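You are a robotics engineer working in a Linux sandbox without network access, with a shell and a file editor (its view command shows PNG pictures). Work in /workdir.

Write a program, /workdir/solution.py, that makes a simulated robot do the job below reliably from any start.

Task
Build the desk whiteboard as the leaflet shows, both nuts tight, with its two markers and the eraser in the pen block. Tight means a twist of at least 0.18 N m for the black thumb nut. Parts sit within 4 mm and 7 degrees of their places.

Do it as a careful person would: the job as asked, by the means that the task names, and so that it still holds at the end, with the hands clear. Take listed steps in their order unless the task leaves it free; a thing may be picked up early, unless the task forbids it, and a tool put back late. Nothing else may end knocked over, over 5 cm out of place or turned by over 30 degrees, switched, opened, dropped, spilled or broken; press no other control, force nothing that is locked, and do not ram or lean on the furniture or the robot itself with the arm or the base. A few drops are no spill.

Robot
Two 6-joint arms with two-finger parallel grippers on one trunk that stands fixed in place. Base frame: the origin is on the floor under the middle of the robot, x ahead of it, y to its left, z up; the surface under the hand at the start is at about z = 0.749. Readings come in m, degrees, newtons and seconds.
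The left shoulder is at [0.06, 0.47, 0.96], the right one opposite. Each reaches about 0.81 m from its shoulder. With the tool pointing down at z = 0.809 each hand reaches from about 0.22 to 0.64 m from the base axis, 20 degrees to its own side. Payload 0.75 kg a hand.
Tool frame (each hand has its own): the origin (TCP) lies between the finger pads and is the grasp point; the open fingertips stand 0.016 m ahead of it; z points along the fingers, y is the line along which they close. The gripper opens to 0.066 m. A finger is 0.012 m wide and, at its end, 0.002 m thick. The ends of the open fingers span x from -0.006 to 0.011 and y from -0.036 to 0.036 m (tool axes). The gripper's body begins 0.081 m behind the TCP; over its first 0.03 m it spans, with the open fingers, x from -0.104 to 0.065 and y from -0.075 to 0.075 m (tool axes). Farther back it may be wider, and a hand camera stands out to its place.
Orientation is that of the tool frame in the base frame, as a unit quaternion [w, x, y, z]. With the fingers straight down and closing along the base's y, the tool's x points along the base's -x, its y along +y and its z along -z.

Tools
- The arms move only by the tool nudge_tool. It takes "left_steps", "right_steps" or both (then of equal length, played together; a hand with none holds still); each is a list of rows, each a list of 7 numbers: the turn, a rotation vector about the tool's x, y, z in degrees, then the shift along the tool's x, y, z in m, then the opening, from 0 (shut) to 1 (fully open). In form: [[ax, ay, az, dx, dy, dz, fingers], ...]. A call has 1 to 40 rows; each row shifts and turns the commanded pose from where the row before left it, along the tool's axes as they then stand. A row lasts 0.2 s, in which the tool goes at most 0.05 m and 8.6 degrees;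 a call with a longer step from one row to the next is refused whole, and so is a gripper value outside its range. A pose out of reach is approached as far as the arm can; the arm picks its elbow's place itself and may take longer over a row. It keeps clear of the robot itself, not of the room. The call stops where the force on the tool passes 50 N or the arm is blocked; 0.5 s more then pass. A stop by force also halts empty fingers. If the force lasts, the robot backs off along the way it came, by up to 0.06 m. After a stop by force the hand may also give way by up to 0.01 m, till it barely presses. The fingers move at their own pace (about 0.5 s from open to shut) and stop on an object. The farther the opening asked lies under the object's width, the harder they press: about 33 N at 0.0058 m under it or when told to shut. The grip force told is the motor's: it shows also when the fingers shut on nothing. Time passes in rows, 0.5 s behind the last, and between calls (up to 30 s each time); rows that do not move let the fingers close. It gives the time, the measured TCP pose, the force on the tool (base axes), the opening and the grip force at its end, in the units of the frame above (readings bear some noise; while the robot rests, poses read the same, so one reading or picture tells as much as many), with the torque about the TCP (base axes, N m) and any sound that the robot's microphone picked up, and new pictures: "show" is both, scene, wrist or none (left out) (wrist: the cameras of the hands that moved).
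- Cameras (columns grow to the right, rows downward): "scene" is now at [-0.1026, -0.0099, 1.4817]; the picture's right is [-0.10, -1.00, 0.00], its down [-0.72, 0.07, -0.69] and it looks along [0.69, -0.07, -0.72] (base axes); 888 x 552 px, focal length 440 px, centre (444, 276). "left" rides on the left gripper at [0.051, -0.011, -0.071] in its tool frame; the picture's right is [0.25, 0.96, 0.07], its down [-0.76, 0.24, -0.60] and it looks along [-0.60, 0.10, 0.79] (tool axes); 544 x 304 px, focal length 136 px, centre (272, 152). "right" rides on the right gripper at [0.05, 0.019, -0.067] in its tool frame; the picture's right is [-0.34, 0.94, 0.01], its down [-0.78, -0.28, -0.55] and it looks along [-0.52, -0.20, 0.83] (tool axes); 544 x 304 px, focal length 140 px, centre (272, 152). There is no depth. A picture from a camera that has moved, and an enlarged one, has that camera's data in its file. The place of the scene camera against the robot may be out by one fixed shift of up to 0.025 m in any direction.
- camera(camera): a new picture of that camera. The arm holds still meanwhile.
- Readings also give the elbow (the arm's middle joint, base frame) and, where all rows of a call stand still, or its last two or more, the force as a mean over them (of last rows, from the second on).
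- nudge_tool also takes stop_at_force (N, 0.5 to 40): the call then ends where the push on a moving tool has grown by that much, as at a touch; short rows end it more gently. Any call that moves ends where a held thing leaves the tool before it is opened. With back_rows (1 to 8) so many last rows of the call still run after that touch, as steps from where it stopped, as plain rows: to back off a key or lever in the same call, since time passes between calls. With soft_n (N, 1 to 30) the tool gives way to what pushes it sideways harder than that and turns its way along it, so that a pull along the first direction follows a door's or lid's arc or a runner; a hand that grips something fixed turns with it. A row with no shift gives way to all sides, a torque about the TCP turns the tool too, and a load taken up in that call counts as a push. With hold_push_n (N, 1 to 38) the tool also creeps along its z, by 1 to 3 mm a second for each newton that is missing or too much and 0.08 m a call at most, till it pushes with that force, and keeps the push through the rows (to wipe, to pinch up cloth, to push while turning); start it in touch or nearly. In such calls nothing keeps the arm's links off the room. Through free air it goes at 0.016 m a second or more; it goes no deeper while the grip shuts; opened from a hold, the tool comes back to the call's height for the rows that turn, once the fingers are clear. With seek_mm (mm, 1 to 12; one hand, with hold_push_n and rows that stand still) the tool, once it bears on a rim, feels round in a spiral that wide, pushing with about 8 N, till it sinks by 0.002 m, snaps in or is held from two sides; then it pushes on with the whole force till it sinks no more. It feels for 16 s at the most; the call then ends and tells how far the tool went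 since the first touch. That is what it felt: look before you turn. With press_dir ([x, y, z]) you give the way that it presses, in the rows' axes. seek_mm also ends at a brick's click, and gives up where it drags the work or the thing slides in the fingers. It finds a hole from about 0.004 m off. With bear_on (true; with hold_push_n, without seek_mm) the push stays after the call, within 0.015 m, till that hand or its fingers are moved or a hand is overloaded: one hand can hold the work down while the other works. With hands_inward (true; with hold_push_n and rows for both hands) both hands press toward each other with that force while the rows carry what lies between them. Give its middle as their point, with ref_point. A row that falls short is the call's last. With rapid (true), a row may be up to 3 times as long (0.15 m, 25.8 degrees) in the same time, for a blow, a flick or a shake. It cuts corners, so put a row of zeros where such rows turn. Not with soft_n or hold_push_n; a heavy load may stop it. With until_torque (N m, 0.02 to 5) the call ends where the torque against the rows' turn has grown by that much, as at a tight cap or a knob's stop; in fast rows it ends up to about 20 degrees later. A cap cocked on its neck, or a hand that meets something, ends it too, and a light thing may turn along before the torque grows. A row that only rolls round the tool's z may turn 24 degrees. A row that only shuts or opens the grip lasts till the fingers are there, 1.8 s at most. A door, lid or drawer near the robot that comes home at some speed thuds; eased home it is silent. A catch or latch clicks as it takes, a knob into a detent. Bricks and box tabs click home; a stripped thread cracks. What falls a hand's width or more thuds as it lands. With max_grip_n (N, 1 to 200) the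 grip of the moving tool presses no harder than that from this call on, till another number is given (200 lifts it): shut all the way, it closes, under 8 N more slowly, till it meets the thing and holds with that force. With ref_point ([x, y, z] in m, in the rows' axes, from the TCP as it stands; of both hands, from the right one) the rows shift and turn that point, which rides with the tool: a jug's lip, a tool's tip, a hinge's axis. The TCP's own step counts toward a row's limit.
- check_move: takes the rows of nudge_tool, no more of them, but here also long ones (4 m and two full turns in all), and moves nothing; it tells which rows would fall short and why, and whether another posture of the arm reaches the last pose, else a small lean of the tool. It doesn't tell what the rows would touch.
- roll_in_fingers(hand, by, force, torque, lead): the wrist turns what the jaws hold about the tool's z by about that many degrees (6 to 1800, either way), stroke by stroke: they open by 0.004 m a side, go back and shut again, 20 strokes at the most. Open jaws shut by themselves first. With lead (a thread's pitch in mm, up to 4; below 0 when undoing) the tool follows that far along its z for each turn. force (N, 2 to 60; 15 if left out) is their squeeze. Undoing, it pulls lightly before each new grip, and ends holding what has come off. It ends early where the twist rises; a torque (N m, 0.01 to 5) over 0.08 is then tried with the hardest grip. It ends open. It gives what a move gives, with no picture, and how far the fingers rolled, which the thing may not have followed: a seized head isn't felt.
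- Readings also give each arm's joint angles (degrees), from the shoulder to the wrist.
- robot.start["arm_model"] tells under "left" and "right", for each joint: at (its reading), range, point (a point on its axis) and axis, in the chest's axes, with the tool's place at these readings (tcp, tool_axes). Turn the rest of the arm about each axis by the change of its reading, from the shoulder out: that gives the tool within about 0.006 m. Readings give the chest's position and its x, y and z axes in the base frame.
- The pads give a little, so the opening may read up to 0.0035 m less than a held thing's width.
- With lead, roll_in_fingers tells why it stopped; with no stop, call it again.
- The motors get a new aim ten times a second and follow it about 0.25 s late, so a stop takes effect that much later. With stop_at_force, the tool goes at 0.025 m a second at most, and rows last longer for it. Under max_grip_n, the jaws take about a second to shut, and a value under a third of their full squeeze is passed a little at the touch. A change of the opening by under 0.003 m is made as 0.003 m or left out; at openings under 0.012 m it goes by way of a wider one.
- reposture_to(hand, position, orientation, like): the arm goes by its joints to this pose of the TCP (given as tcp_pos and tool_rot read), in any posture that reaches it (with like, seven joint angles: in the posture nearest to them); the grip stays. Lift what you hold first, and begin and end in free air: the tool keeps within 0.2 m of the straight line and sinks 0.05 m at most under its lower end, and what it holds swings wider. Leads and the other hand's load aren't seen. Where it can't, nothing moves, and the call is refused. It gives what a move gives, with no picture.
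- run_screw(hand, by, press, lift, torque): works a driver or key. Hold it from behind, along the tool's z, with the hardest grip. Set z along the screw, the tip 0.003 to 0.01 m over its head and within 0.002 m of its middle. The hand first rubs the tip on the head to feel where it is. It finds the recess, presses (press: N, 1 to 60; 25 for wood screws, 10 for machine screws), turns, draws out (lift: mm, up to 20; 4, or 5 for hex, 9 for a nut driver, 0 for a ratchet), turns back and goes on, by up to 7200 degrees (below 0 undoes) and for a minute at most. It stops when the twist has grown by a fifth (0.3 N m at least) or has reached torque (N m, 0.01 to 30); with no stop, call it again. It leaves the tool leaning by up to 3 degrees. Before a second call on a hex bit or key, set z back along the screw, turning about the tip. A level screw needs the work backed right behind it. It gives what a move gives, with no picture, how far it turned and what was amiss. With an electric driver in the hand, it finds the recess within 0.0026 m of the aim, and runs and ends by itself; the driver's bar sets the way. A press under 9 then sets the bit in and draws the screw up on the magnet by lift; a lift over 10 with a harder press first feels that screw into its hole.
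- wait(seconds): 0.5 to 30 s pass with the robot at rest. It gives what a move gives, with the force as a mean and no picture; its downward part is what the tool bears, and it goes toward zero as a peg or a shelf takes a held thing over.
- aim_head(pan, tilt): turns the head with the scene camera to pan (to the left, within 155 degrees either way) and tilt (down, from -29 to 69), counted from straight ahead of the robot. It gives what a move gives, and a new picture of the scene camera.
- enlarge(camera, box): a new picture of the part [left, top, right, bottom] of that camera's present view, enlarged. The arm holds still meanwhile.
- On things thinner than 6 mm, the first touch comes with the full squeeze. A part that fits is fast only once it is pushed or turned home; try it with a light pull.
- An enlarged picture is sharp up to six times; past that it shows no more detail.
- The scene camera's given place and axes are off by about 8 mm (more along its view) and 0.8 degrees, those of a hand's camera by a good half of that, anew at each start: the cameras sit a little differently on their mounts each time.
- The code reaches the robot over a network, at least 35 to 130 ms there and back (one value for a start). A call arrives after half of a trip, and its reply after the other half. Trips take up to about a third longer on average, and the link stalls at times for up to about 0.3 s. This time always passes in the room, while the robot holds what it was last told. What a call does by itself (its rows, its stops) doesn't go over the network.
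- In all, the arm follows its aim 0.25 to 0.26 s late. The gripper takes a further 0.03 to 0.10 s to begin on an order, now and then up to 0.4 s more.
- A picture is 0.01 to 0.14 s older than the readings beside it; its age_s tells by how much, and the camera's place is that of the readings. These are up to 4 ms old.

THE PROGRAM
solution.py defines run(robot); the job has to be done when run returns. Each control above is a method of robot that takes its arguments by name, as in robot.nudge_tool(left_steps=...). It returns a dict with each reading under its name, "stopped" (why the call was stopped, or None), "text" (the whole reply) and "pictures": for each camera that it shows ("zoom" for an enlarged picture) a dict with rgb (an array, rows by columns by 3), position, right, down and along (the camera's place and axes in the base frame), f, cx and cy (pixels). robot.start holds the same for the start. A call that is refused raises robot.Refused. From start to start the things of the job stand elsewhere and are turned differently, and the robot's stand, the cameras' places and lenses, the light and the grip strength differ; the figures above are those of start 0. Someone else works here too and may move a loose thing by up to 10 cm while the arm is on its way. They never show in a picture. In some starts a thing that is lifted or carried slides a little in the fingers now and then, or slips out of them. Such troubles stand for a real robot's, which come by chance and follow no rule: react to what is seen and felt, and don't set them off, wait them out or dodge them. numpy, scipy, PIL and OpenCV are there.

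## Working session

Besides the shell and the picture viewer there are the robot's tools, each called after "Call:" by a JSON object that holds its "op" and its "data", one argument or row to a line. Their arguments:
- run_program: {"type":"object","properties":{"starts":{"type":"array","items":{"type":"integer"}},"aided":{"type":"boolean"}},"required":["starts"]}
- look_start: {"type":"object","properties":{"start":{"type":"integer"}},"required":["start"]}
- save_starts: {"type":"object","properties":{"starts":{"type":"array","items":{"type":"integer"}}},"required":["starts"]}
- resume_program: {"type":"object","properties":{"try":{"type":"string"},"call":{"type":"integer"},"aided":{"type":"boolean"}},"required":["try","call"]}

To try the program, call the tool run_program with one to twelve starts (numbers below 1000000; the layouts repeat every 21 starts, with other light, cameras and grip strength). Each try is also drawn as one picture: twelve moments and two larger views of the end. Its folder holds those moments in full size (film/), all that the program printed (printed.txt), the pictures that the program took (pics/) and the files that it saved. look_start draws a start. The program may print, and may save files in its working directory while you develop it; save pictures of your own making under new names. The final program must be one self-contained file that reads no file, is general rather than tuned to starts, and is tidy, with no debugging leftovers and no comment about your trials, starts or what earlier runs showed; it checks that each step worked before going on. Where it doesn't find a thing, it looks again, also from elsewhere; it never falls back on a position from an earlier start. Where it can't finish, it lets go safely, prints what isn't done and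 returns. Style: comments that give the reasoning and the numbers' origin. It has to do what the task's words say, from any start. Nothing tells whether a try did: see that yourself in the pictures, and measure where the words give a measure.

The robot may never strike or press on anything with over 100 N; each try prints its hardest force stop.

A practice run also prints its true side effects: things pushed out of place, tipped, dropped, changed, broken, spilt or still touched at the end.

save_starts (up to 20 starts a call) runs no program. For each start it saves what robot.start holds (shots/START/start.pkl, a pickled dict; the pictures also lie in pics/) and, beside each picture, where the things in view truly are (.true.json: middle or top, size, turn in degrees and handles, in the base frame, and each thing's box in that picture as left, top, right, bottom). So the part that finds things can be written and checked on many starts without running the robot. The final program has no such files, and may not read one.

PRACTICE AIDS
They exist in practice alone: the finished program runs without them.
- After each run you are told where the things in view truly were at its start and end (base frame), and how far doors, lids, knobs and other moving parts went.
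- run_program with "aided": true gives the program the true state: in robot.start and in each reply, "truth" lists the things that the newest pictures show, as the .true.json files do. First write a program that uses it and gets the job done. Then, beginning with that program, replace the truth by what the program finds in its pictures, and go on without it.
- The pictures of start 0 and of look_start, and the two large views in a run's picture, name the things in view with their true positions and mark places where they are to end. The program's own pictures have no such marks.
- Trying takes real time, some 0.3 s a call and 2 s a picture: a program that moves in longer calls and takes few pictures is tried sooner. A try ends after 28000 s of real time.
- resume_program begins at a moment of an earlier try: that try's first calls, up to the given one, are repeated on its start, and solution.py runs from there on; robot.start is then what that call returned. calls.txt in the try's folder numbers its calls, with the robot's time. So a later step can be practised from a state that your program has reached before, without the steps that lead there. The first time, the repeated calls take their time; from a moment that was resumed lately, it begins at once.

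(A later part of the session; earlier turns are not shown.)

```bash
cd /workdir && cat src/h_plan.py src/i_jobs.py
```

```text
# ----------------------------------------------------------------------------
# Choosing grips. The frame stands at the edge of the arms' reach, so the hands
# have to lean, and a part can often not be built in with the grip (or the arm)
# that takes it up. It then changes hands in the air.
# ----------------------------------------------------------------------------
HOVER = 30.0          # a part is brought this high over where it goes in, and measured there
HANDS_APART = 14.0
SWING_STEP = 8        # degrees that a row turns a nut by
ROOMY, SNUG = 15.0, 9.0       # how much wider than a part the fingers are to take it, and to let it go
# Tool axes for closing along a part's x, y or z, before it is leant about that line.
CLOSING = {"x": rz(90 * DEG) @ ry(math.pi), "y": ry(math.pi), "z": rx(90 * DEG) @ ry(90 * DEG)}
# How the open fingers may come round a part: extra opening, tilt and yaw (degrees) against the square grip, cost.
# Where room or reach is short they come askew, and the part turns between them as they shut.
APPROACHES = [(ROOMY, 0, 0, 0), (SNUG, 0, 0, 1), (SNUG, 12, 0, 2), (SNUG, -12, 0, 2), (SNUG, 0, 33, 6), (SNUG, 0, -33, 6)]
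Taking = collections.namedtuple("Taking", "cost arm posture grip square width span opening building")


class Grips:
    """The ways to hold a part: tool poses in its frame (turns x grips), with widths and costs."""

    def __init__(self, part):
        scale, rows = part.shape.scale, []
        for closing, width, point, cost in GRIP_POINTS[part.recipe]:
            # The cork's thin edges are taken deep, or a small slide would lose them. A shallow grip is for flat things.
            depths = ((4 * (width == CORK), 0), (-3, 3))
            for lean, roll, (depth, dislike) in itertools.product(range(0, 360, 15), (0, math.pi), depths):
                T = pose(scale * np.array(point), CLOSING[closing] @ ry(lean * DEG) @ rz(roll)) @ pose(depth * EZ - PAD)
                rows.append((T, scale * width, cost + dislike, depth >= 0))
        T, self.width, self.cost, self.deep = (np.array(column) for column in zip(*rows))
        self.turns = np.array([turned_about(np.eye(4), part.shape.middle * EZ, R) for R in TURNS[part.recipe]])
        self.T = self.turns[:, None] @ T


def along_y(closing, width, z, ys, reach, cost=0.0):
    """Grip points along a part; one that is reach off the middle costs 1, as the weight then twists it."""
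    return [(closing, width, (0, y, z), cost + (y / reach) ** 2) for y in ys]


GRIP_POINTS = {
    post_shape: [(c, 18, (0, 0, z), ((z - 110) / 60) ** 2) for c in "xy" for z in (45, 80, 110, 140, 175)],
    rail_shape: [p for c in "xz" for p in along_y(c, RAIL, RAIL / 2, (0, 20, 40, 65), 40)],
    cork_shape: along_y("x", 6, CORK - 11, (0, 25, 50, 75, 105), 50) + along_y("z", CORK, CORK / 2, (0, 20, 40, 60), 35),
    panel_shape: along_y("x", 6, PANEL - 11, (0, 25, 50, 75), 35),
    bar_shape: along_y("x", 20, BAR / 2, (0, 15, 45, 70), 35) + along_y("z", BAR, BAR / 2, (0, 15, 45), 35, 1),
    sign_shape: along_y("x", 12, 25, (0, 18, 34), 30) + along_y("z", 26, 23, (0, 12), 30, 0.5),
    nut_shape: [("y", 26, (0, 0, 10.5), 0)],
    block_shape: along_y("x", 36, 18, (0, 30, -30, 55, -55, 75, -75, 90, -90), 50),
    marker_shape: [("y", 13.3, (0, 0, z), abs(z - 75) / 30) for z in (50, 78, 98)],
    eraser_shape: (along_y("x", 26, 22, (0, 18), 20) + along_y("y", 60, 22, (0,), 20, 2.5)
                   + along_y("z", 32, 16, (0, 18), 20, 0.5)),
}
# The turns that leave a part as good as it was.
ONE_WAY, TWO_WAYS = [np.eye(3)], [np.eye(3), rz(math.pi)]
FOUR_WAYS, ROUND = TWO_WAYS + [rx(math.pi), ry(math.pi)], [rz(k * 15 * DEG) for k in range(24)]
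TURNS = {post_shape: ONE_WAY, rail_shape: FOUR_WAYS, cork_shape: FOUR_WAYS, panel_shape: FOUR_WAYS,
         bar_shape: TWO_WAYS, sign_shape: TWO_WAYS, nut_shape: ROUND, block_shape: ONE_WAY,
         marker_shape: ROUND, eraser_shape: TWO_WAYS}


def rate(arm, ways, gaps, fixed, flips=SIDES, least=1.5):
    """Cost (inf: no good) and first posture of each way, which is a few tool poses along one movement."""
    shape, ways = ways.shape[:-3], ways.reshape((-1,) + ways.shape[-3:])
    gaps = np.broadcast_to(gaps, shape).ravel()
    best, first = np.full(len(ways), np.inf), np.zeros((len(ways), 6))
    for flip in flips:
        q = backward(arm.base, ways, flip)
        spare, room = ease(q).min(1), np.full(len(q), least + 12.0)
        swing = np.abs(np.diff(q, axis=1)).max((1, 2))
        left = np.flatnonzero((spare > 2) & (swing < 50 * DEG))
        for k in range(q.shape[1])[::-1]:
            boxes = arm_boxes(arm.base, q[left, k], gaps[left])
            extra = 0 if k else 4        # free travel ends at the first pose, some millimetres off
            room[left] = np.minimum(room[left], clearance(boxes, fixed, least + 12 + extra) - extra)
            left = left[room[left] > least]
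        left = left[np.minimum(own_room(q[left, 0]), own_room(q[left, -1])) > 3]
        # The straighter the elbow, the more the joints' friction tells: under 30 degrees, by up to 8 mm.
        stretch = np.interp(q[left, :, 2].min(1) / DEG, (20, 30, 38), (14, 2.7, 0))
        cost = stretch + 12 / spare[left] + 5 / (room[left] - least + 1) + swing[left] + 0.3 * (flip < 0)
        better = cost < best[left]
        best[left[better]], first[left[better]] = cost[better], q[left[better], 0]
    return best.reshape(shape), first.reshape(shape + (6,))


def best_swing(cell, nut, width):
    """The arm and the tool poses (nut's frame) of the clockwise stroke that gets on fastest, and its stand-off."""
    fixed, options = cell.obstacles(without=[nut]), []
    turns = poses(np.zeros(3), about(2, -np.arange(0, 360, SWING_STEP) * DEG))
    for arm, lean, flip in itertools.product(cell.arms, range(-90, 91, 15), SIDES):
        # Leaning fingers take hold higher up, or their lower corners would sweep the bar.
        T = turns @ pose((10.5 + 3.3 * math.sin(abs(lean) * DEG)) * EZ, CLOSING["y"] @ ry(lean * DEG)) @ pose(-PAD)
        cost, q = rate(arm, nut.T @ np.stack([back(T), T], 1), width, fixed, (flip,))
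        at = backward(arm.base, nut.T @ T, flip)
        work, cost = effort(np.roll(at, -1, 0) - at), np.maximum(cost, np.roll(cost, -1))
        work = np.where((cost < 12) & (work < 90), work + 6 * cost, np.inf)
        # Shutting the fingers and coming to rest take as long as 150 mm of effort. A stroke has three steps or more.
        pace = ((150 + np.cumsum([np.roll(work, -k) for k in range(17)], 0)) / np.arange(1, 18)[:, None])[2:]
        steps, k = best_of(pace)
        if pace[steps, k] < np.inf:
            options.append((pace[steps, k] + (lean / 20) ** 2, arm, np.roll(T, -k, 0)[:steps + 4], q[k]))
    if not options:
        raise Setback("no hand can turn the nut")
    return min(options, key=lambda option: option[0])[1:]


class Plan:
    """What each grip on a part is worth to each arm, for taking it up and for building it in."""

    def __init__(self, cell, job):
        self.cell, self.job, self.part = cell, job, job.part
        self.grips = grips = Grips(job.part)
        self.fixed = cell.obstacles(without=[job.part])
        self.own = placed(np.eye(4), job.part.shape.hulls)
        self.cost = np.where(clearance(hand_boxes(grips.T[0], grips.width + ROOMY), self.own) > 5, grips.cost, np.inf)
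        self.building = {arm: self.cost + self.rate_building(arm, grips.T, grips.width)[0].min(0) for arm in cell.arms}

    def stand_off(self, T, width):
        """Where the hand waits before these grips: far enough back for the errors of free travel."""
        by = np.full(T.shape[:-2] + (1,), 42.0)
        for _ in range(4):
            by += 15 * (clearance(hand_boxes(back(T, by), width + ROOMY), self.own) < 12).reshape(by.shape)
        return back(T, by)

    def rate_building(self, arm, T, width):
        """Cost, first posture and the best of the job's ways to end (height over the seat, pitch)."""
        job, shape = self.job, T.shape[:-2]
        best, first, end = np.full(shape, np.inf), np.zeros(shape + (6,)), np.zeros(shape + (2,))
        away = inverse(T[0]) @ self.stand_off(T[0], width)
        for low, pitch, dislike in job.endings():
            way = [job.guide(h, low, pitch) @ T for h in np.linspace(job.depth + HOVER, low, 3 + int(job.depth / 50))]
            way = np.stack(way[:-1] + [way[-1] @ away, back(way[-1], 20), way[-1]], -3)
            cost, q = rate(arm, way, np.minimum(width + SNUG, OPEN), self.fixed)
            better = cost + dislike < best
            best[better], first[better], end[better] = cost[better] + dislike, q[better], (low, pitch)
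        good = best < np.inf
        if good.any():
            best[good] += self.blindness(arm, T[good], first[good])
        return best, first, end

    def blindness(self, arm, T, q):
        """The cost of not seeing the keys go in: the arm may hide them from the scene camera, the part from the hand's."""
        job, eye, boxes = self.job, self.cell.eye.T[:3, 3], arm_boxes(arm.base, q, 20)
        hidden = [clearance(boxes, sight_lines(eye, key[None], 1), 1) < -3 for key in job.keys(job.seat(job.depth + 20))]
        steep = unit((T @ arm.mount)[:, None, :3, 3] - job.keys(np.eye(4)))[..., 2]
        return 1.5 * np.mean(hidden, axis=0) + np.interp(steep, (0.88, 0.96), (0, 1.5)).mean(1)

    def takings(self):
        """The ways to take the part up, the cheapest first."""
        grips, found = self.grips, []
        square, away = self.part.T @ grips.T, inverse(grips.T[0]) @ self.stand_off(grips.T[0], grips.width)
        pads = (square @ pose(PAD))[..., :3, 3]
        for roomy, tilt, yaw, dislike in APPROACHES:
            if found and min(taking.cost for taking in found) < dislike + 3:
                break
            T = square @ turned_about(np.eye(4), PAD, rx(tilt * DEG))
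            T = poses(pads - pads @ rz(-yaw * DEG), np.broadcast_to(rz(yaw * DEG), T[..., :3, :3].shape)) @ T
            cosine = np.minimum((T[..., :3, 1] * square[..., :3, 1]).sum(-1), 1)
            span = (grips.width + 14 * np.sqrt(1 - cosine ** 2)) / cosine      # a fingertip is 14 mm wide
            way, opening = np.stack([T @ away, up(T, self.job.lift), back(T, 15), T], -3), np.minimum(span + roomy, OPEN)
            extra = self.cost + np.where(span < OPEN - 5, dislike, np.inf)
            for failed in self.part.bad_grips:
                extra += 4 * (np.abs((T - failed) * [50, 50, 50, 1]).max((-1, -2)) < 20)
            for arm in self.cell.arms:
                cost, q = rate(arm, way, opening, self.fixed)
                cost += extra
                found += [Taking(cost[k], arm, q[k], inverse(self.part.T) @ T[k], grips.T[k], grips.width[k[1]], span[k],
                                 opening[k], self.building[arm][k[1]])
                          for k in zip(cost.argmin(0), itertools.count()) if cost[k] < np.inf]
        return sorted(found, key=lambda taking: taking.cost)

    def outlook(self, holder=None):
        """What the whole job will roughly cost, or the rest of it from the grip of that arm."""
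        changed = min(cost.min() for cost in self.building.values()) + (8 if self.part.recipe is not nut_shape else np.inf)
        if holder:
            return min(changed, self.rate_building(holder, self.grips.turns @ inverse(self.part.local), holder.gap)[0].min())
        return min((taking.cost + min(taking.building, changed) for taking in self.takings()), default=np.inf)

    def meeting(self, giver, held, width, worth):
        """The best hand-over from these grips: (cost, which of them, taker's grip, width, both postures)."""
        taker = self.cell.other(giver)
        good = np.flatnonzero(self.grips.deep & (worth < worth.min() + 5))
        turn, grip = (k.ravel() for k in np.meshgrid(range(len(self.grips.turns)), good))
        T, widths = self.grips.T[turn, grip], self.grips.width[grip]
        leaving = joined([hand_boxes(back(held, by), width + ROOMY) for by in (0, 25, 50)])
        apart = np.minimum(*(clearance(hand_boxes(back(T, by), widths + ROOMY), leaving, 40) for by in (0, 35)))
        order = np.argsort(np.where(apart > HANDS_APART, worth[grip] + 40 / np.maximum(apart, 1), np.inf))
        for k in order[:min(6, (apart > HANDS_APART).sum())]:
            found = self.meeting_place(giver, taker, (held, T[k]), (width + ROOMY, widths[k] + ROOMY))
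            if found:
                return 4 + worth[grip[k]] + 40 / apart[k] + 0.3 * found[0], T[k], widths[k], found[1:]
        return np.inf, None, None, None

    def meeting_place(self, giver, taker, grips, gaps, count=1200):
        # High over the desk, between the arms, in any attitude.
        R = Rotation.random(count, RANDOM).as_matrix()
        middle = RANDOM.uniform((360, -80, 1030), (470, 80, 1150), (count, 3))
        H = poses(middle - R @ (grips[0] + grips[1])[:3, 3] / 2, R)
        # A long part is measured best when it lies across the scene camera's view.
        along = H[:, :3, np.argmax(self.part.shape.high - self.part.shape.low)]
        cost, postures = 4 * (along * unit(middle - self.cell.eye.T[:3, 3])).sum(1) ** 2, []
        for arm, G, gap in zip((giver, taker), grips, gaps):
            way = [H @ G, H @ self.stand_off(G, gap - ROOMY)]
            own, q = rate(arm, np.stack(way if arm is giver else way[::-1], -3), gap, self.fixed, least=25)
            # Turning the forearm over takes time, and a hand that points up hides nothing but strains nothing either.
            cost, postures = cost + own + 0.3 * np.abs(q[:, 3]) + 0.1 * np.abs(q[:, 5]), postures + [q]
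            keep = np.isfinite(cost)
            H, cost, postures = H[keep], cost[keep], [q[keep] for q in postures]
        for k in np.argsort(cost)[:8]:
            a, b = (arm_boxes(arm.base, q[k], gap) for arm, q, gap in zip((giver, taker), postures, gaps))
            if clearance(a, b)[0] > HANDS_APART and clearance(placed(H[k], self.part.shape.hulls), self.fixed)[0] > 25:
                return cost[k], postures[0][k], postures[1][k]
        return None

    def onward(self, arm, held, width, patient):
        """A hand-over that leads on from a grip; if patient, also by way of a grip that is then handed back."""
        found = self.meeting(arm, held, width, self.building[self.cell.other(arm)])
        worth = self.cost + RANDOM.uniform(0, 2, len(self.cost))
        for _ in range(12 if patient and found[0] == np.inf else 0):
            cost, *between = self.meeting(arm, held, width, worth)
            if cost < np.inf:
                cost += self.onward(self.cell.other(arm), *between[:2], False)[0]
            if cost < found[0]:
                found = (cost, *between)
            worth = self.cost + RANDOM.uniform(0, 4, len(self.cost))
        return found

    def first_grip(self):
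        """The least cost of getting the part to its place, and the taking that leads there."""
        takings = self.takings()
        options = [(np.inf, None)] + [(taking.cost + taking.building, taking) for taking in takings]
        direct = min(option[0] for option in options)  #DEV
        for patient in (False, True) if self.part.recipe is not nut_shape else ():
            least = 6.5 + min(b.min() for b in self.building.values()) + 7 * patient
            for taking in takings[:4 if patient else 30]:
                if taking.cost + least < min(option[0] for option in options):
                    options.append((taking.cost + self.onward(taking.arm, taking.square, taking.width, patient)[0], taking))
        cost, taking = min(options, key=lambda option: option[0])
        self.cell.robot.say("  plan", self.part.name, "direct %.1f take %.1f" % (direct, takings[0].cost if takings else np.inf), "build", np.array([b.min() for b in self.building.values()]), "best %.1f" % cost, *((taking.arm.name, apply(taking.grip, PAD), "z", taking.grip[:3, 2], "y", taking.grip[:3, 1], "span %.0f" % taking.span) if taking else ()))  #DEV
        return cost, taking


POST_PLAY = spread(0.2, [0.6, 0.6, 1])      # a post leans in its socket, by up to 3 mm at its top


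class Job:
    """How one part is built in. Sizes are nominal; seat(h) is the part's pose h mm over its place."""

    DEPTH = 0.0        # how far it goes in
    THREAD = 0.0       # and how much farther it is screwed down
    SLIDES = (0,)      # how far it may slide by itself, where no hand fits any more
    GENTLE = 20.0      # a slide that is this long costs 1 in the choice of the grip
    PITCHES = (0,)     # by how many degrees the hand may tip up about the part, once its mates guide it
    LIFT = 30.0        # how far it is raised straight when it is taken up
    LEAD_IN = (1.0, 1.0)     # how near, along the foot's x and y, its keys have to come
    WIGGLE = (1, 1, 0)       # how it may be shaken along the foot's axes when it hangs
    PRESS = 8.0        # the command goes this far past the seat; the arm gives about 0.7 N for each mm
    KEYS = [(0, 0, 0)]       # the spots of the part that meet their mates first

    def __init__(self, cell, part, mates, place):
        self.cell, self.part, self.mates, self.place = cell, part, mates, place
        self.depth, self.lift = cell.scale * self.DEPTH, self.LIFT

    def seat(self, height):
        return self.mates[0].T @ pose(self.cell.scale * self.place[:3, 3] + height * EZ, self.place[:3, :3])

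    def endings(self):
        return [(low, pitch * DEG, (low / self.GENTLE) ** 2 + pitch / 25) for low in self.SLIDES for pitch in self.PITCHES]

    def guide(self, height, low, pitch):
        """The frame that the grip follows on the way in. The hand tips up over the last 60 mm."""
        return self.seat(height) @ pose(R=ry(pitch * np.clip(1 - (height - low) / 60, 0, 1)))

    def entry(self, end, side):
        """The way down to a height on which the part meets its mates: pairs of height and side step."""
        return [(height, np.eye(4)) for height in np.linspace(self.depth + 3, end, 7)]

    def bearer(self):
        return self.mates[0]

    def keys(self, T):
        return apply(T, self.cell.scale * np.array(self.KEYS, float))

    def height(self):
        """How high the part's highest key is over its seat."""
        return (self.keys(self.part.T) - self.keys(self.seat(0)))[:, 2].max()

    def sideways(self, step=np.eye(4)):
        """How far its keys are off their way in, as a share of what the lead-ins take."""
        miss = (self.keys(self.part.T) - self.keys(self.seat(self.height()) @ step)) @ self.cell.foot.T[:3, :2]
        return np.linalg.norm(miss / self.LEAD_IN, axis=1).max()

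    def loose_mates(self):
        """The parts that take this one, with how far they may have moved since they were last measured."""
        return {m: POST_PLAY if m.recipe is post_shape else spread([1 + m.sways] * 2 + [0.3], 0.3)
                for m in self.mates if m in self.cell.parts}


class RestJob(Job):
    """A part is set down on the framing board, to be taken up again."""

    PRESS, LEAD_IN, SLIDES, GENTLE = 2.5, (4.0, 4.0), (0, 4, 8), 2.5


class PostJob(Job):
    DEPTH, LIFT = SOCKET_TOP - PLATE, 45.0


class SlatJob(Job):
    """Rails, cork and panel run down the grooves of both posts."""

    # Let go more than 30 mm up, a slat see-saws on the lower finger till its ends leave the grooves.
    SLIDES, PITCHES, KEYS = (0, 8, 16, 24), (0, 15, 25, 35), [(0, side * SPAN / 2, 0) for side in SIDES]
    WIGGLE = (1, 0.2, 0)       # lengthwise an end would jump its groove, which is 6 deep
    STEPS_ASIDE = (-1.6, 2.2)  # lengthwise there is 0.8 mm of play and no lead-in, so each end aims at mid-groove

    def __init__(self, cell, part, mates, place):
        super().__init__(cell, part, mates, place)
        self.depth = cell.scale * (self.DEPTH or POST_TOP - place[2, 3])

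    def seat(self, height):
        z = self.cell.scale * (self.place[2, 3] - PLATE) + height
        left, right = (apply(post.T, z * EZ) for post in self.mates)
        across = left - right
        return pose((left + right) / 2, rz(math.atan2(-across[0], across[1])))

    def bearer(self):
        return self.cell.foot

    def splay(self):
        """How much farther apart the posts are at their tops than at their feet."""
        left, right = (apply(post.T, self.cell.scale * POST_BODY * EZ) for post in self.mates)
        return norm(left - right) - 2 * self.cell.scale * POST_Y

    def entry(self, end, side):
        # The end on one side goes in first. It then takes its post along as far as the other end needs.
        first, second = self.STEPS_ASIDE + np.array(SIDES) * self.splay() / 2
        stations = np.array([(10, first, 3.2), (-2.5, first, 3.2), (-2.5, first, 3.2), (-2.5, second, 3.2),
                             (end - self.depth, second, 2), (end - self.depth, 0, 0)])
        rows = np.array([np.interp(range(17), (0, 4, 6, 9, 13, 16), column) for column in stations.T]).T
        return [(self.depth + z, pose(side * y * EY, rx(-side * roll * DEG))) for z, y, roll in rows]


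class PanelJob(SlatJob):
    SLIDES, PITCHES = range(0, 57, 8), (0,)


class BarJob(SlatJob):
    DEPTH, SLIDES, PITCHES, KEYS = POST_LENGTH - POST_BODY, (0, 14), (0,), [(0, side * STUD_Y, 0) for side in SIDES]
    WIGGLE, STEPS_ASIDE = Job.WIGGLE, (0, 0)

    def entry(self, end, side):
        # Each hole has 1.5 mm of play, so both ends go on at once if the studs are the right way apart.
        return super().entry(end, side) if abs(self.splay()) > 2 else Job.entry(self, end, side)


class SignJob(Job):
    DEPTH, KEYS = PEG, [(0, side * 30, 0) for side in SIDES]


class NutJob(Job):
    """A nut slides half way down its stud; there the thread begins."""

    THREAD = 5.0
    DEPTH, PRESS = POST_LENGTH - POST_BODY - BAR - THREAD, 3.0

    def loose_mates(self):
        # The stud itself is small and shiny, but the bar goes where it goes.
        post, bar = self.mates
        holes = apply(bar.T, self.cell.scale * np.array([(0, side * STUD_Y, BAR) for side in SIDES]))
        bar.T = shifted(bar.T, min(self.seat(-self.THREAD)[:3, 3] - holes, key=norm))
        bar.attach(post)
        return {post: POST_PLAY, bar: doubt_about(bar, self.seat(0), spread(0.4, [0.5, 0.5, 1]))}


class BlockJob(Job):
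    DEPTH, KEYS = PIN_TOP - PLATE, [(0, side * PIN_Y, 0) for side in SIDES]


class MarkerJob(Job):
    DEPTH, LIFT = 24.0, 42.0


class EraserJob(Job):
    DEPTH, KEYS = 12.0, [(0, side * 29, 0) for side in SIDES]


# The leaflet, step by step: the part, how it goes in, the steps whose parts take it (none: the foot), its place on them.
STEPS = {
    "left post": ("post", PostJob, [], pose((FRAME_X, POST_Y, PLATE))),
    "right post": ("post", PostJob, [], pose((FRAME_X, -POST_Y, PLATE), rz(math.pi))),
    "lower rail": ("rail", SlatJob, ["left post", "right post"], pose(SOCKET_TOP * EZ)),
    "cork": ("cork", SlatJob, ["left post", "right post"], pose((SOCKET_TOP + RAIL) * EZ)),
    "upper rail": ("rail", SlatJob, ["left post", "right post"], pose((SOCKET_TOP + RAIL + CORK) * EZ)),
    "panel": ("panel", PanelJob, ["left post", "right post"], pose((SOCKET_TOP + 2 * RAIL + CORK) * EZ)),
    "bar": ("bar", BarJob, ["left post", "right post"], pose(POST_TOP * EZ)),
    "sign": ("sign", SignJob, ["bar"], pose((BAR - PEG) * EZ)),
    "left nut": ("nut", NutJob, ["left post", "bar"], pose((0, STUD_Y - POST_Y, POST_BODY + BAR + NutJob.THREAD))),
    "right nut": ("nut", NutJob, ["right post", "bar"], pose((0, STUD_Y - POST_Y, POST_BODY + BAR + NutJob.THREAD))),
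    "block": ("block", BlockJob, [], pose((PIN_X, 0, PLATE))),
    "eraser": ("eraser", EraserJob, ["block"], pose((0, POCKET_Y, BLOCK - EraserJob.DEPTH))),
    "blue marker": ("blue marker", MarkerJob, ["block"], pose((0, HOLE_YS[0], BLOCK - MarkerJob.DEPTH))),
    "red marker": ("red marker", MarkerJob, ["block"], pose((0, HOLE_YS[1], BLOCK - MarkerJob.DEPTH))),
}
```

```bash
cd /workdir; nproc; cat /sys/fs/cgroup/cpu.max 2>/dev/null; free -g | head -2; df -h /workdir | tail -1; du -sh runs/034_start102; for d in runs/024_* runs/03[0-4]_*; do [ -f $d/out.txt ] && echo "$d $(stat -c '%w %y' $d/out.txt | cut -c12-19,47-55) $(grep '^\[' $d/out.txt | tail -1 | cut -d']' -f1)"; done
```

```text
2
               total        used        free      shared  buff/cache   available
Mem:               3           0           3           0           0           3
/dev/vda        252G  8.3G   73G  11% /
355M	runs/034_start102
runs/024_start52 09:05:16 09:07:21 [76 t113 w125 c16
runs/024_start53 09:05:20 09:07:27 [75 t118 w127 c17
runs/024_start54 09:04:16 09:06:07 [74 t91 w111 c15
runs/024_start55 09:04:11 09:06:18 [76 t104 w127 c15
runs/024_start56 09:06:13 09:08:09 [72 t108 w116 c17
runs/024_start57 09:05:13 09:07:06 [76 t97 w113 c17
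runs/024_start58 09:05:13 09:07:14 [76 t107 w121 c17
runs/024_start59 09:06:12 09:08:13 [74 t103 w121 c16
runs/024_start60 09:04:14 09:06:19 [74 t102 w126 c16
runs/024_start61 09:04:13 09:06:17 [74 t112 w124 c16
runs/030_start110 13:14:38 13:15:44 [21 t733 w66 c1
runs/031_start101 13:34:50 13:59:40 [629 t910 w1489 c99
runs/031_start90 13:34:51 14:26:14 [1179 t1722 w3082 c124
runs/032_start103 14:35:23 15:59:06 [1611 t2588 w5024 c201
runs/032_start87 14:35:24 15:55:43 [1658 t2499 w4820 c159
runs/033_start93 16:16:36 17:31:44 [1535 t2244 w4508 c177
runs/033_start98 16:16:37 17:16:35 [1330 t1949 w3598 c283
runs/034_start102 17:58:41 19:07:16 [1661 t2714 w4115 c439
```

```bash
cd /workdir && sed -n '705,830p' runs/034_start102/out.txt | cut -c1-200 | grep -v ' spot \|fit survey\|usual' | head -70
```

```text
[1028 t1433 w2454 c143] ===== right nut
[1034 t1433 w2459 c144]     foot [ 0.37 -0.02  0.02] [1.69 0.33 0.39] 0.74
[1040 t1442 w2467 c144]   fit inspect nut sup 0.51 51 [1, 0] least 0.443 hand 0.515 [-3.77 -0.96  3.59  0.15  2.12 -1.68]
[1040 t1442 w2467 c144]   search nut m 0.0 s 0.00 False lean [-179.  356.   27.] up [ 0.96  0.04 -0.26]
[1040 t1442 w2468 c145]   search nut m 0.6 s 0.55 False lean [-178.  370.   17.] up [0.97 0.25 0.02]
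[1040 t1442 w2468 c145]   fit inspect nut sup 0.55 42 [2] least 0.492 hand 0.617 [-5.59 -1.08  2.06  1.02 -6.92 -1.65]
[1040 t1442 w2468 c146]   plan nut direct inf take inf build [11.04  0.96] best inf
[1040 t1442 w2504 c182]   aside nut inf None
[1040 t1442 w2505 c182]   plan nut direct inf take inf build [11.04  0.96] best inf
Setback: no grip on the nut leads to its place
[1040 t1442 w2505 c182] SETBACK no grip on the nut leads to its place take:2367 < bring:2637 < build_in:2771 < step:2790 < <lambda>:2899 < persist:2862
[1050 t1478 w2534 c183]     foot [0.   0.02 0.01] [1.69 0.35 0.4 ] 0.75
[1053 t1484 w2538 c183]     crept
[1058 t1486 w2542 c183]   fit inspect nut sup 0.58 48 [3, 2] least 0.521 hand 0.677 [ 2.09  0.1   0.89 -0.26  2.34 -1.88]
[1058 t1486 w2542 c184]   search nut m 0.0 s 0.00 False lean [-178.  355.   27.] up [ 0.99  0.01 -0.15]
[1058 t1486 w2543 c184]   search nut m 1.1 s 0.51 False lean [-176.  369.   17.] up [-1.   -0.04  0.02]
[1058 t1486 w2543 c184]   fit inspect nut sup 0.58 48 [3] least 0.537 hand 0.673 [ 2.07  0.18  1.02  0.28  2.53 -1.96]
[1058 t1486 w2543 c185]   plan nut direct inf take inf build [11.04  0.96] best inf
[1058 t1486 w2579 c221]   aside nut inf None
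[1058 t1486 w2580 c221]   plan nut direct inf take inf build [11.04  0.96] best inf
Setback: no grip on the nut leads to its place
[1058 t1486 w2580 c221] SETBACK no grip on the nut leads to its place take:2367 < bring:2637 < build_in:2771 < step:2790 < <lambda>:2899 < persist:2862
[1067 t1521 w2612 c222]     foot [ 0.01  0.   -0.01] [1.7  0.35 0.4 ] 0.74
[1073 t1528 w2620 c222]   fit inspect nut sup 0.50 45 [1, -3] least 0.418 hand 0.527 [-2.03 -1.47 -0.51  1.21 -1.83  7.85]
[1073 t1528 w2620 c222]   search nut m 0.0 s 0.00 False lean [-180.  355.   27.] up [ 0.98  0.15 -0.12]
[1073 t1528 w2620 c223]   search nut m 0.1 s 0.46 False lean [-187.  377.   17.] up [ 0.08 -0.74  0.67]
[1073 t1528 w2620 c223]   fit inspect nut sup 0.51 44 [1] least 0.388 hand 0.482 [-0.18 -0.94 -1.25  0.04 -4.19  6.77]
Setback: the nut is not where it was seen
[1073 t1528 w2620 c223] SETBACK the nut is not where it was seen inspect:1880 < fetch:2752 < step:2790 < <lambda>:2899 < persist:2862
[1082 t1534 w2630 c224]     foot [-0.03 -0.03 -0.  ] [1.67 0.33 0.4 ] 0.73
[1082 t1534 w2630 c224]   search nut m 8.1 s 0.74 True  [  10. -398.   -2.] up [-0. -0.  1.]
[1085 t1540 w2658 c225]     crept
[1090 t1542 w2662 c225]   fit inspect nut sup 0.74 93 [20, 0] least 0.686 hand 0.652 [-0.15  0.22  0.44  0.23 -0.2  -1.44]
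[1090 t1542 w2662 c225]   plan nut direct 3.7 take 1.4 build [11.04  0.96] best 3.7 right [ 0.  -0.  10.2] z [ 0.13 -0.48 -0.87] y [ 0.97  0.26 -0.  ] span 25
[1090 t1542 w2662 c225]   plan nut direct 3.7 take 1.4 build [11.04  0.96] best 3.7 right [ 0.  -0.  10.2] z [ 0.13 -0.48 -0.87] y [ 0.97  0.26 -0.  ] span 25
[1091 t1548 w2666 c225]     pre err [-0.9   0.69  3.78  0.16  0.22  0.1 ] F [3. 1. 4.] M [-0.08  0.21 -0.19] gap 40.0
[1095 t1549 w2668 c225]     moved [ 0.02 -0.53 -0.64 -1.45 -0.14 -0.05] least 0.72
[1096 t1551 w2669 c225]     near err [-1.2   1.27  3.37 -0.07 -0.07  0.17] F [2. 1. 4.] M [-0.1   0.21 -0.21] gap 40.0
[1097 t1553 w2670 c225]     at err [ 0.06  0.38  1.33 -0.09 -0.16  0.15] F [3. 2. 4.] M [-0.11  0.2  -0.16] gap 40.0
[1098 t1554 w2671 c225]     shut on 25.3 err [-0.14  0.21  0.46 -0.13 -0.08  0.17] F [4. 2. 3.] M [-0.1   0.25 -0.21] gap 24.1
[1099 t1556 w2673 c225]     lifted err [-2.24 -0.19 -0.29 -0.18  0.44 -0.24] F [ 9.  3. -7.] M [ 0.13 -0.21  0.16] gap 24.1
[1102 t1557 w2676 c226]     slid [-0.24 -0.23 -0.27  0.1   1.42 -0.03] least 0.78
[1102 t1557 w2676 c226]   build right 1.0 end [0. 0.] [ 39.  24.  68. -10.  58.  20.]
[1107 t1565 w2685 c227]     slid [-0.07 -0.05  0.15  0.24  0.22 -0.07] least 0.80
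[1107 t1565 w2685 c227]     mates [ 0.    0.    0.   -0.04 -0.11  0.25] [-0.19  0.06 -0.   -0.   -0.   -0.09]
```

```bash
cd /workdir; cat src/g_finding.py | cut -c1-220 | grep -v '#DEV$' | sed -n '150,452p'
```

```text
            if not len(T):
                continue
            for few, keep in ((30, 10000), (120, 1500)):
                score = [self.edges(T[k:k + 2000], pieces[:few], shown[:, :few], 3.5) for k in range(0, len(T), 2000)]
                T = T[np.argsort(-np.concatenate(score))[:keep]]
            T = T[clearance(placed(T, hull[None]), taken, 1) > -5]
            for leaning in (0, 1) if len(T) else ():
                T = self.apart(T.astype(float), part, 3, 24)
                steps = np.r_[1, 1, 0, turn_per_mm(hull) * np.maximum(np.abs(R[2]), 1.5 * leaning)]
                for blur in (4, 4, 3, 3, 3, 2, 2, 1.5, 1.5)[4 - 4 * leaning:]:
                    move = RANDOM.normal(size=(16, len(T), 6)) * steps * 0.45 * blur * (RANDOM.random((16, len(T), 6)) < 0.6)
                    move[0] = 0
                    turn = Rotation.from_rotvec(move[..., 3:].reshape(-1, 3)).as_matrix().reshape(16, -1, 3, 3)
                    tried = shifted(T @ poses(hull[:3] - turn @ hull[:3], turn), move[..., :3]).reshape(-1, 4, 4)
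                    score = self.edges(tried, pieces, shown, blur) + 0.1 * self.colour(colours, tried, inside)
                    T = tried.reshape(16, -1, 4, 4)[score.reshape(16, -1).argmax(0), range(len(T))]
                T = T[np.argsort(-score.reshape(16, -1).max(0))]
                yield R is not STANDING, leaning, self.apart(T, part, 5, 4)

    @staticmethod
    def apart(T, part, by, count):
        spots, kept = T[:, :3, :3] @ part.shape.corners.T + T[:, :3, 3:], []
        left = np.arange(len(T))
        while len(left) and len(kept) < count:
            kept.append(left[0])
            left = left[np.linalg.norm(spots[left] - spots[left[0]], axis=1).max(1) > by]
        return T[kept]


def come_to_rest(cell, part, eye):
    """One picture leaves the distance open: slide the part along the line of sight till something bears it."""
    floors = cell.scale * spans((-200, -105, 335, 365, 0, 4), (-195, -181, -210, -130, 0, 5))      # of the holders
    bearers = placed(cell.board.T, np.vstack([surroundings(cell.scale)[0], cell.board.shape.hulls[[0, 5, 6]],
                                              cell.foot.shape.hulls[0], floors]))
    T = shifted(np.tile(part.T, (200, 1, 1)), np.linspace(-30, 30, 200)[:, None] * unit(part.middle - eye))
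    free = np.flatnonzero(clearance(placed(T, part.shape.hulls), bearers, 2) > -0.15)
    if len(free):
        part.T = T[free[-1]]


def depth_doubt(body, eye, mm):
    """Covariance of a shift along the line of sight."""
    sight = np.r_[mm * unit(body.middle - eye.T[:3, 3]), 0, 0, 0]
    return np.outer(sight, sight)


def best_pose(part, guesses, pictures, others, prior, tries=4):
    """Fit the part from each of the guesses, and leave it at the best; prior(part) is the doubt of a guess."""
    results = []
    for T in guesses:
        part.T = T
        fit = Fit(pictures, [part], others, {part: prior(part)}, tries=tries, rounds=2 + (tries > 4), spacing=5)
        merit = fit.merit(chance=0.45)
        # Most parts stand as they will in the end, so any other attitude has to fit clearly better.
        results.append((merit - 0.6 * math.sqrt(abs(merit)) * (part.T[2, 2] < 0.6), fit, part.T))
    merit, fit, part.T = max(results, key=lambda result: result[0])
    return merit, fit


def lying_doubt(part, mm, leaning=1):
    """Covariance of a part whose corners may be so many mm off."""
    turns = mm * turn_per_mm(core(part)) / DEG * np.maximum(np.abs(part.T[2, :3]), leaning)
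    return doubt_about(part, part.T @ pose(core(part)[:3]), spread(mm, turns))


def lookalikes(part, T):
    turns = [STANDING] + LOOKALIKES.get(part.recipe, [])
    return [T @ turned_about(np.eye(4), part.shape.middle if part.recipe is eraser_shape else core(part)[:3] * EZ, R)
            for R in turns]


def search(cell, part, picture, area):
    """Put the part where the picture most likely shows it in that area; tells whether it does show there."""
    part.found = False
    known, eye = cell.occluders(), picture.camera.T[:3, 3]
    best = 0, 0, part.T, True
    for fallen, leaning, guesses in Clues(cell, picture, known).candidates(cell, part, area):
        guesses = [T for guess in guesses for T in lookalikes(part, guess)]
        best_pose(part, guesses, [picture], known, lambda p: lying_doubt(p, 1.5, leaning))
        merit, fit = best_pose(part, lookalikes(part, part.T), [picture], known, lambda p: lying_doubt(p, 2.5, leaning), 8)
        come_to_rest(cell, part, eye)
        merit *= 1 - 0.2 * leaning       # the freedom to lean would improve any fit a little
        best = max(best, (merit, fit.least_support(part), part.T, bool(leaning)), key=lambda found: found[0])
        if fit.support()[0] > 0.72 and merit > 6:
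            break
    merit, support, part.T, part.sways = best
    part.found = merit > (8 if part.recipe is post_shape else 2.2) and support > 0.42
    return part.found


def colour_share(cell, part, T, picture):
    """How much of the part, if it had this pose, would show in its colour."""
    hull, limits = core(part), np.array(COLOURS[part.name])
    points = apply(T, hull[:3] + hull[3:] * RANDOM.uniform(-0.75, 0.75, (300, 3)))
    seen = picture.shows(points) & unhidden(picture.camera.T[:3, 3], points, [b for b in cell.things() if b is not part])
    found = tones(picture.sample(picture.project(points)[0])) - picture.camera.cast
    return (((found > limits[::2] - 0.02) & (found < limits[1::2] + 0.02)).all(1) & seen).sum() / max(seen.sum(), 1)


def evident(cell, part, fit):
    """Whether a fit has found the part itself: print, grain and shadows have edges as well, but not its colour."""
    return (fit.support(part)[0] > (0.52 if fit.least_support(part) > 0.45 else 0.72)
            and (part.recipe is post_shape or colour_share(cell, part, part.T, fit.probes[0].picture) > 0.5))


def area_about(cell, part, by):
    x, y, _ = apply(inverse(cell.board.T), part.middle) / cell.scale
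    return x - by, x + by, y - by, y + by


def foot_guesses(picture, most):
    """Where the foot may lie, turned by at most so many degrees: it is the one dark oblong on the desk."""
    grid = np.moveaxis(np.mgrid[200:900:4, -560:560:4, 775:776], 0, -1)[:, :, 0]
    shade = tones(picture.sample(picture.project(grid)[0]))[..., 2]
    yaws, contrast = np.arange(-most, most + 1, 2) * DEG, []
    in_reach = picture.shows(grid, 60) & (np.abs(grid - grid.mean((0, 1)))[..., :2] < (260, 390)).all(-1)
    for yaw in yaws:
        xy = np.moveaxis(np.mgrid[-180:181:4, -180:181:4], 0, -1) @ rz(yaw)[:2, :2]
        out = np.concatenate([xy, -xy], -1) - (66, 146, 66, 146)
        masks = [out.max(-1) < -6] + [(out[..., k] > 0) & (out.max(-1) < 18) for k in range(4)]
        inside, *rims = (cv2.filter2D(shade, -1, mask / mask.sum()) for mask in masks)
        contrast.append((np.min(rims, axis=0) + np.mean(rims, axis=0) / 2 - 1.5 * inside) * in_reach)
    contrast = np.array(contrast)
    for _ in range(4):
        k, i, j = best_of(-contrast)
        contrast[max(k - 6, 0):k + 7, max(i - 8, 0):i + 8, max(j - 8, 0):j + 8] = 0
        yield grid[i, j, :2], rz(yaws[k])


def follow_foot(cell, picture=None):
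    """The foot only lies on the board: a few newtons slide it, and a knock may swing it far round."""
    def support(mm, degrees, tries):
        return Fit([picture], [foot], cell.occluders(), {foot: sliding(mm, degrees)}, tries=tries, spacing=6).support()[0]

    foot, before = cell.foot, cell.foot.T
    picture = picture or cell.snap(cell.eye, around(corners(foot), 10))
    found = [(support(3, 1.2, 12), foot.T)]
    if found[0][0] < 0.5:
        foot.T = before
        picture = cell.snap(cell.eye, around(corners(foot), 130))
        for xy, R in [(before[:2, 3], before[:3, :3]), *foot_guesses(picture, 60)]:
            foot.T = pose((*xy, before[2, 3]), R)
            support(12, 4, 30)
            found.append((support(3, 1.2, 12) - 0.05, foot.T))
    best, foot.T = max(found, key=lambda option: option[0])
    if best < 0.35:
        foot.T = before
        raise Setback("the foot is not to be made out")


def find_board(cell):
    """Find the foot; the board's own edges then place the scene camera against it."""
    picture, told, fixtures = cell.snap(cell.eye), cell.eye.T, [cell.foot, cell.board]
    for xy, R in foot_guesses(picture, 30):
        cell.board.T = pose((*xy, 749 + BOARD), R)
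        cell.eye.T = told
        for seen, share in (([cell.foot], 1), ([cell.foot], 0.5), (fixtures, 0.4), (fixtures, 0.2)):
            # Turning the camera about the foot keeps the foot, which is placed already, where it is in the picture.
            doubt = doubt_about(cell.eye, cell.foot.T, spread(7, [1.5, 1.5, 3.5])) + depth_doubt(cell.foot, cell.eye, 35)
            fit = Fit([picture], seen, fixtures, {cell.eye: share ** 2 * doubt}, tries=30, spacing=4)
        if fit.support()[0] > 0.5:
            cell.board.found = True
            return
    raise Setback("the framing board with the foot is not to be seen")


def panorama(cell):
    """The whole desk, put together from six enlarged pictures."""
    lens = cell.eye.lens
    wide, high = (lens.size // 3).tolist()
    top = int(np.clip(lens.project(cell.spot(-40, 0, 20))[0][1] - high, 0, high))
    tiles = [[cell.robot.enlarge(camera="scene", box=[u, v, u + wide, v + high])["pictures"]["zoom"]
              for u in (0, wide, 2 * wide)] for v in (top, top + high)]
    return Picture({**tiles[0][0], "rgb": np.vstack([np.hstack([t["rgb"] for t in row]) for row in tiles])}, cell.eye)


def look_over(cell, picture):
    """See that the loose parts still lie where they did, and look for those that don't."""
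    loose, known = [p for p in cell.parts if p.parent is cell.board], cell.occluders()
    for part in loose:
        if part.found:
            before = part.local
            fit = Fit([picture], [part], known, {part: lying_doubt(part, 0.6)}, tries=3, rounds=2, spacing=5)
            part.local = before
            if fit.least_support(part) < 0.36 and fit.support()[1] > 15:
                part.lose()
    for part in loose:
        if not part.found:
            # Posts mirror the desk and have no colour of their own: far from their last place, much passes for one.
            last = part.local
            search(cell, part, picture, area_about(cell, part, 190) if part.recipe is post_shape else DESK)
            if not part.found or any(norm(part.middle - spot) < 12 for spot in part.mirages):
                part.found, part.local = False, last


def look_again(cell):
    picture = panorama(cell)
    cell.follow_board(picture)
    follow_foot(cell, picture)
    look_over(cell, picture)


def first_look(cell):
    find_board(cell)
    picture, fixtures = panorama(cell), cell.things()
    Fit([picture], fixtures, fixtures, {cell.eye: doubt_about(cell.eye, cell.foot.T, spread(2, 0.5))}, spacing=6)
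    cell.parts = [Part(name, recipe, cell.scale, cell.board) for name, recipe in KIT]
    for part in cell.parts:
        part.T = pose(cell.spot(0, 350, 0))       # the search for the posts begins round their holders
    for _ in range(2):
        look_over(cell, picture)
    for part in cell.parts:
        if part.recipe is post_shape and not part.found:
            part.haunts = [pose(cell.spot(x, 350, 0)) for x in (40, -40)]


def look_at(cell, points, part=None):
    """Bring a hand's camera close to these points, on another side than the scene camera and out of its way."""
    middle, eye, options = points.mean(0), cell.eye.T[:3, 3], []
    rays, others = sight_lines(eye, points[:8], 12), [b for b in cell.resting() if b is not part]
    for arm in cell.arms:
        q = cell.viewpoints(arm, middle, (110, 210), 32, 1200)
        q = q[np.argsort(np.abs(q - arm.planned).max(1))[:30]]
        places = (forward(arm.base, q) @ arm.camera.local)[:, :3, 3]
        for posture, place, room in zip(q, places, clearance(arm_boxes(arm.base, q, OPEN), rays)):
            cost = (4 * (1 - unhidden(place, points, others).mean()) + 1.5 * (room < 0) + norm(place - middle) / 100
                    + 2 * (unit(place - middle) @ unit(eye - middle)) ** 2 + 0.5 * np.abs(posture - arm.planned).max())
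            options.append((cost + max(38 - posture[2] / DEG, 0) / 10, arm, posture))
    if not options:
        raise Setback("no hand's camera gets near enough")
    _, arm, posture = min(options, key=lambda option: option[0])
    cell.park(cell.other(arm))
    arm.opening = OPEN
    cell.go(arm, posture)
    cell.survey({}, [(arm.camera, None)])
    return arm


def inspect(cell, part):
    """Measure a loose part from two sides, which also shows the way round that it lies."""
    arm = look_at(cell, corners(part), part)
    views = [(cell.eye, around(corners(part), 10)), (arm.camera, around(corners(part), 22), 3)]
    size = part.shape.high - part.shape.low
    if part.recipe in (post_shape, rail_shape):
        ends = apply(part.T, part.shape.middle + np.outer(SIDES, (size / 2 - 15) * (size == size.max())))
        end = ends[0] if part.recipe is post_shape else min(ends, key=lambda end: norm(end - arm.camera.T[:3, 3]))
        views.append((arm.camera, around(end, 25), 4))
    pictures, others = cell.still_pictures(views), cell.occluders()

    def fitted(guesses):
        fit = best_pose(part, guesses, pictures, others, lambda p: lying_doubt(p, 2) + depth_doubt(p, cell.eye, 5), 8)[1]
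        return min(fit.least_support(part), fit.support(part, arm.camera)[0])

    before, leaning = part.T, part.sways
    support = fitted(lookalikes(part, before))
    if leaning or support < 0.55:
        guesses, area = [part.T], area_about(cell, part, 40)
        for picture in pictures[:2]:
            if search(cell, part, picture, area):
                guesses += lookalikes(part, part.T)
        support = fitted(guesses)
    if support < 0.44:
        part.T = before
        part.mirages.append(part.middle)
        part.lose()
        raise Setback(f"the {part.name} is not where it was seen")
    part.found, part.haunts = True, []


def seek(cell, part, views):
    """Look for a part with the hands' cameras, first where the scene camera can't see."""
    spots = cell.spot(*np.mgrid[DESK[0] + 50:DESK[1] - 30:20, DESK[2] + 40:DESK[3] - 30:20, 8:9].reshape(3, -1))
    spots = spots[clearance(placed(poses(spots, np.tile(STANDING, (len(spots), 1, 1))), np.zeros((1, 6))),
                            cell.obstacles()) > 5]
    worth = 1.0 + 30 * ~unhidden(cell.eye.T[:3, 3], spots, cell.resting() + [cell.DECK])
    for spot in part.mirages:
        worth += 200 * (np.linalg.norm((spots - spot)[:, :2], axis=1) < 40)
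    close = np.linalg.norm(spots[:, None] - spots, axis=2) < 70
    for _ in range(views):
        near = close[np.argmax(close @ worth)]
        targets = spots[RANDOM.choice(len(spots), 16, p=near * worth / (near @ worth))]
        worth[near] *= 0.3
        try:
            arm = look_at(cell, targets)
        except Setback:
            continue
        picture = cell.snap(arm.camera, around(targets, np.ptp(part.shape.corners, axis=0).max() / 2), 3)
        if search(cell, part, picture, DESK):
            break
        worth[picture.shows(spots, 25) & unhidden(arm.camera.T[:3, 3], spots, cell.occluders())] *= 0.01
    for arm in cell.arms:
        cell.park(arm)
```

```bash
cd /workdir && grep -H 'SETBACK.*\(left the tool\|slipped out\)' runs/*/out.txt | cut -c1-150; cat src/c_kit.py | sed -n '1,140p'
```

```text
runs/026_start88/out.txt:[807 t1129 w1993 c120] SETBACK the left arm was stopped: stopped in row 36 (left hand): the held thing left the tool; the com
runs/026_start88/out.txt:[862 t1259 w2274 c124] SETBACK the left arm was stopped: stopped in row 38 (left hand): the held thing left the tool; the com
runs/026_start88/out.txt:[887 t1304 w2361 c126] SETBACK the left arm was stopped: stopped in row 24 (left hand): the held thing left the tool; the com
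runs/026_start88/out.txt:[918 t1395 w2538 c128] SETBACK the left arm was stopped: stopped in row 22 (left hand): the held thing left the tool; the com
runs/026_start89/out.txt:[644 t820 w1427 c90] SETBACK the left arm was stopped: stopped in row 4 (left hand): the held thing left the tool; the comman
runs/031_start101/out.txt:[485 t688 w1041 c79] SETBACK the left arm was stopped: stopped in row 5 (left hand): the held thing left the tool; the comma
runs/032_start87/out.txt:[977 t1411 w2469 c111] SETBACK the left arm was stopped: stopped in row 8 (left hand): the held thing left the tool; the comm
runs/034_start102/out.txt:[1293 t1916 w3286 c237] SETBACK the left arm was stopped: stopped in row 7 (left hand): the held thing left the tool; the co


# ----------------------------------------------------------------------------
# The kit, measured from enlarged pictures. All parts share one scale, a few
# percent off these figures, which is measured anew on the board. Each part's
# frame lies as in the finished whiteboard: origin in the middle of its
# underside, x away from the robot, y to the left, z up. The foot's frame, with
# z = 0 on the framing board, is the one that places are given in.
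# ----------------------------------------------------------------------------
PLATE, SOCKET_TOP, FRAME_X, POST_Y, STUD_Y = 16.0, 42.0, 35.0, 120.0, 123.0
POST_BODY, POST_LENGTH, SPAN = 195.0, 218.8, 232.4
RAIL, CORK, PANEL, BAR = 14.0, 35.0, 105.0, 12.0
PIN_X, PIN_Y, PIN_TOP = -36.0, 88.0, 34.0
BLOCK, PEG, BOARD = 28.0, 10.0, 9.0
HOLE_YS, POCKET_Y = (56.0, 16.0), -39.3
POST_TOP = PLATE + POST_BODY
SIDES = (1, -1)


def foot_shape(shape):
    shape.box(0, 0, 0, PLATE, 130, 300, 3.7)
    for side in SIDES:
        shape.box(FRAME_X, side * POST_Y, PLATE, SOCKET_TOP, 29, 29)
        shape.opening(FRAME_X, side * POST_Y, SOCKET_TOP, 21.5, 21.5)
        shape.rod(PIN_X, side * PIN_Y, PLATE, PIN_TOP - 1.6, 4)


def board_shape(shape):
    shape.box(-60, 0, -BOARD, 0, 320, 760, 1.7)
    for x in (40, -40):                                 # holders of the posts
        shape.box(x, 350, 0, 26, 31.3, 31.3)
        shape.opening(x, 350, 26, 22, 22)
    for x in (-120, -185):                              # holders of the markers
        shape.box(x, 350, 0, 28, 30, 30)
        shape.ring(x, 350, 28, 7.9)
    for x in (10, -130):                                # bearers under the rails and the bar
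        shape.box(x, 240, 0, 10, 9.6, 140)
    for x, y, side in itertools.product((20, -140), (-270, -335), SIDES):
        shape.box(x, y + side * 8.5, 0, 13.5, 24, 10)   # slots of the cork and the panel
    shape.box(-188, -170, 0, 14, 23.5, 83.5)            # holder of the sign


def post_shape(shape):
    # The groove faces -y. It is 7 wide and opens to 10.8 at the top.
    def section(half):
        return [(9, -9), (9, 9), (-9, 9), (-9, -9), (-half, -9), (-half, -3), (half, -3), (half, -9)]

    shape.outline(section(5.4), POST_BODY)
    shape.outline(section(3.5), 0)
    for x, y in section(3.5):
        shape.edge((x, y, 0), (x, y, POST_BODY - 2))
    shape.solid(0, 3, 0, POST_BODY, 18, 12)
    for side in SIDES:
        shape.solid(side * 6.25, -6, 0, POST_BODY - 1, 5.5, 6)
    shape.rod(0, STUD_Y - POST_Y, POST_BODY, POST_LENGTH - 1.2, 2.9, rings=(0,))
    shape.ring(0, STUD_Y - POST_Y, POST_LENGTH, 2)


def rail_shape(shape):
    shape.slat([(7, 110), (3, 110), (3, SPAN / 2)], RAIL, 0.55)
    shape.solid(0, 0, 0, RAIL, RAIL, 220, 1)
    for side in SIDES:                                  # the tongues that run in the grooves
        shape.solid(0, side * (SPAN + 220) / 4, 0, RAIL, 6, (SPAN - 220) / 2)


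def cork_shape(shape):
    shape.slat([(3, SPAN / 2)], CORK, 0.9)
    shape.solid(0, 0, 0, CORK, 6, SPAN, 1.2)


def panel_shape(shape):
    shape.slat([(3, SPAN / 2)], PANEL, 0.95)
    shape.solid(0, 0, 0, PANEL, 6, SPAN, 1.2)


def bar_shape(shape):
    shape.box(0, 0, 0, BAR, 20, 272)
    for y, side, z in itertools.product((30, STUD_Y), SIDES, (0, BAR)):
        shape.ring(0, side * y, z, 4.5)


def sign_shape(shape):
    shape.box(0, 0, PEG, 36, 12, 90.1, 1.1)
    for side in SIDES:
        shape.rod(0, side * 30, 0.8, PEG, 3, rings=(0,))


def nut_shape(shape):
    shape.rod(0, 0, 4.6, 14.5, 13.1, rings=(0,))
    shape.rod(0, 0, 0.5, 4.6, 8.6, rings=(0,))
    shape.ring(0, 0, 15, 12.55)                         # its faces end in chamfers of 0.5
    for z in (0, 15):
        shape.ring(0, 0, z, 3.25)


def block_shape(shape):
    shape.box(0, 0, 0, BLOCK, 36, 200)
    for side, z in itertools.product(SIDES, (0, BLOCK)):
        shape.ring(0, side * PIN_Y, z, 5.45)
    for y in HOLE_YS:
        shape.ring(0, y, BLOCK, 7.8)
    shape.opening(0, POCKET_Y, BLOCK, 30.6, 63)


def marker_shape(shape):
    shape.rod(0, 0, 0.8, 74.3, 6.55, rings=(0,))
    shape.rod(0, 0, 74.3, 111.1, 6.95)
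    shape.ring(0, 0, 9.9, 6.55)                         # where its label begins


def eraser_shape(shape):
    shape.box(0, 0, 7, 31.7, 26, 59.9, 2.2)
    shape.box(0, 0, 0, 6.4, 25.9, 59.9)


def made(recipe, scale):
    shape = Shape(scale)
    recipe(shape)
    return shape.done()


class Part(Body):
    def __init__(self, name, recipe, scale, parent=None):
        super().__init__(name, made(recipe, scale), None, parent)
        self.recipe, self.found = recipe, False
        self.sways = False      # it leans or has play, and so is no landmark
        self.bad_grips = []     # tool poses at which the fingers did not get it
        self.mirages = []       # where the scene camera seemed to show it, and a close look did not
        self.haunts = []        # where it was lost from sight: the arms keep clear till it is surely elsewhere

    def lose(self):
        self.found = False
        self.haunts.append(self.T)


# The loose parts, the easiest to find first: what is known can't be taken for anything else.
KIT = [("block", block_shape), ("blue marker", marker_shape), ("red marker", marker_shape), ("cork", cork_shape),
       ("panel", panel_shape), ("eraser", eraser_shape), ("sign", sign_shape), ("bar", bar_shape),
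       ("rail", rail_shape), ("rail", rail_shape), ("post", post_shape), ("post", post_shape),
       ("nut", nut_shape), ("nut", nut_shape)]
```

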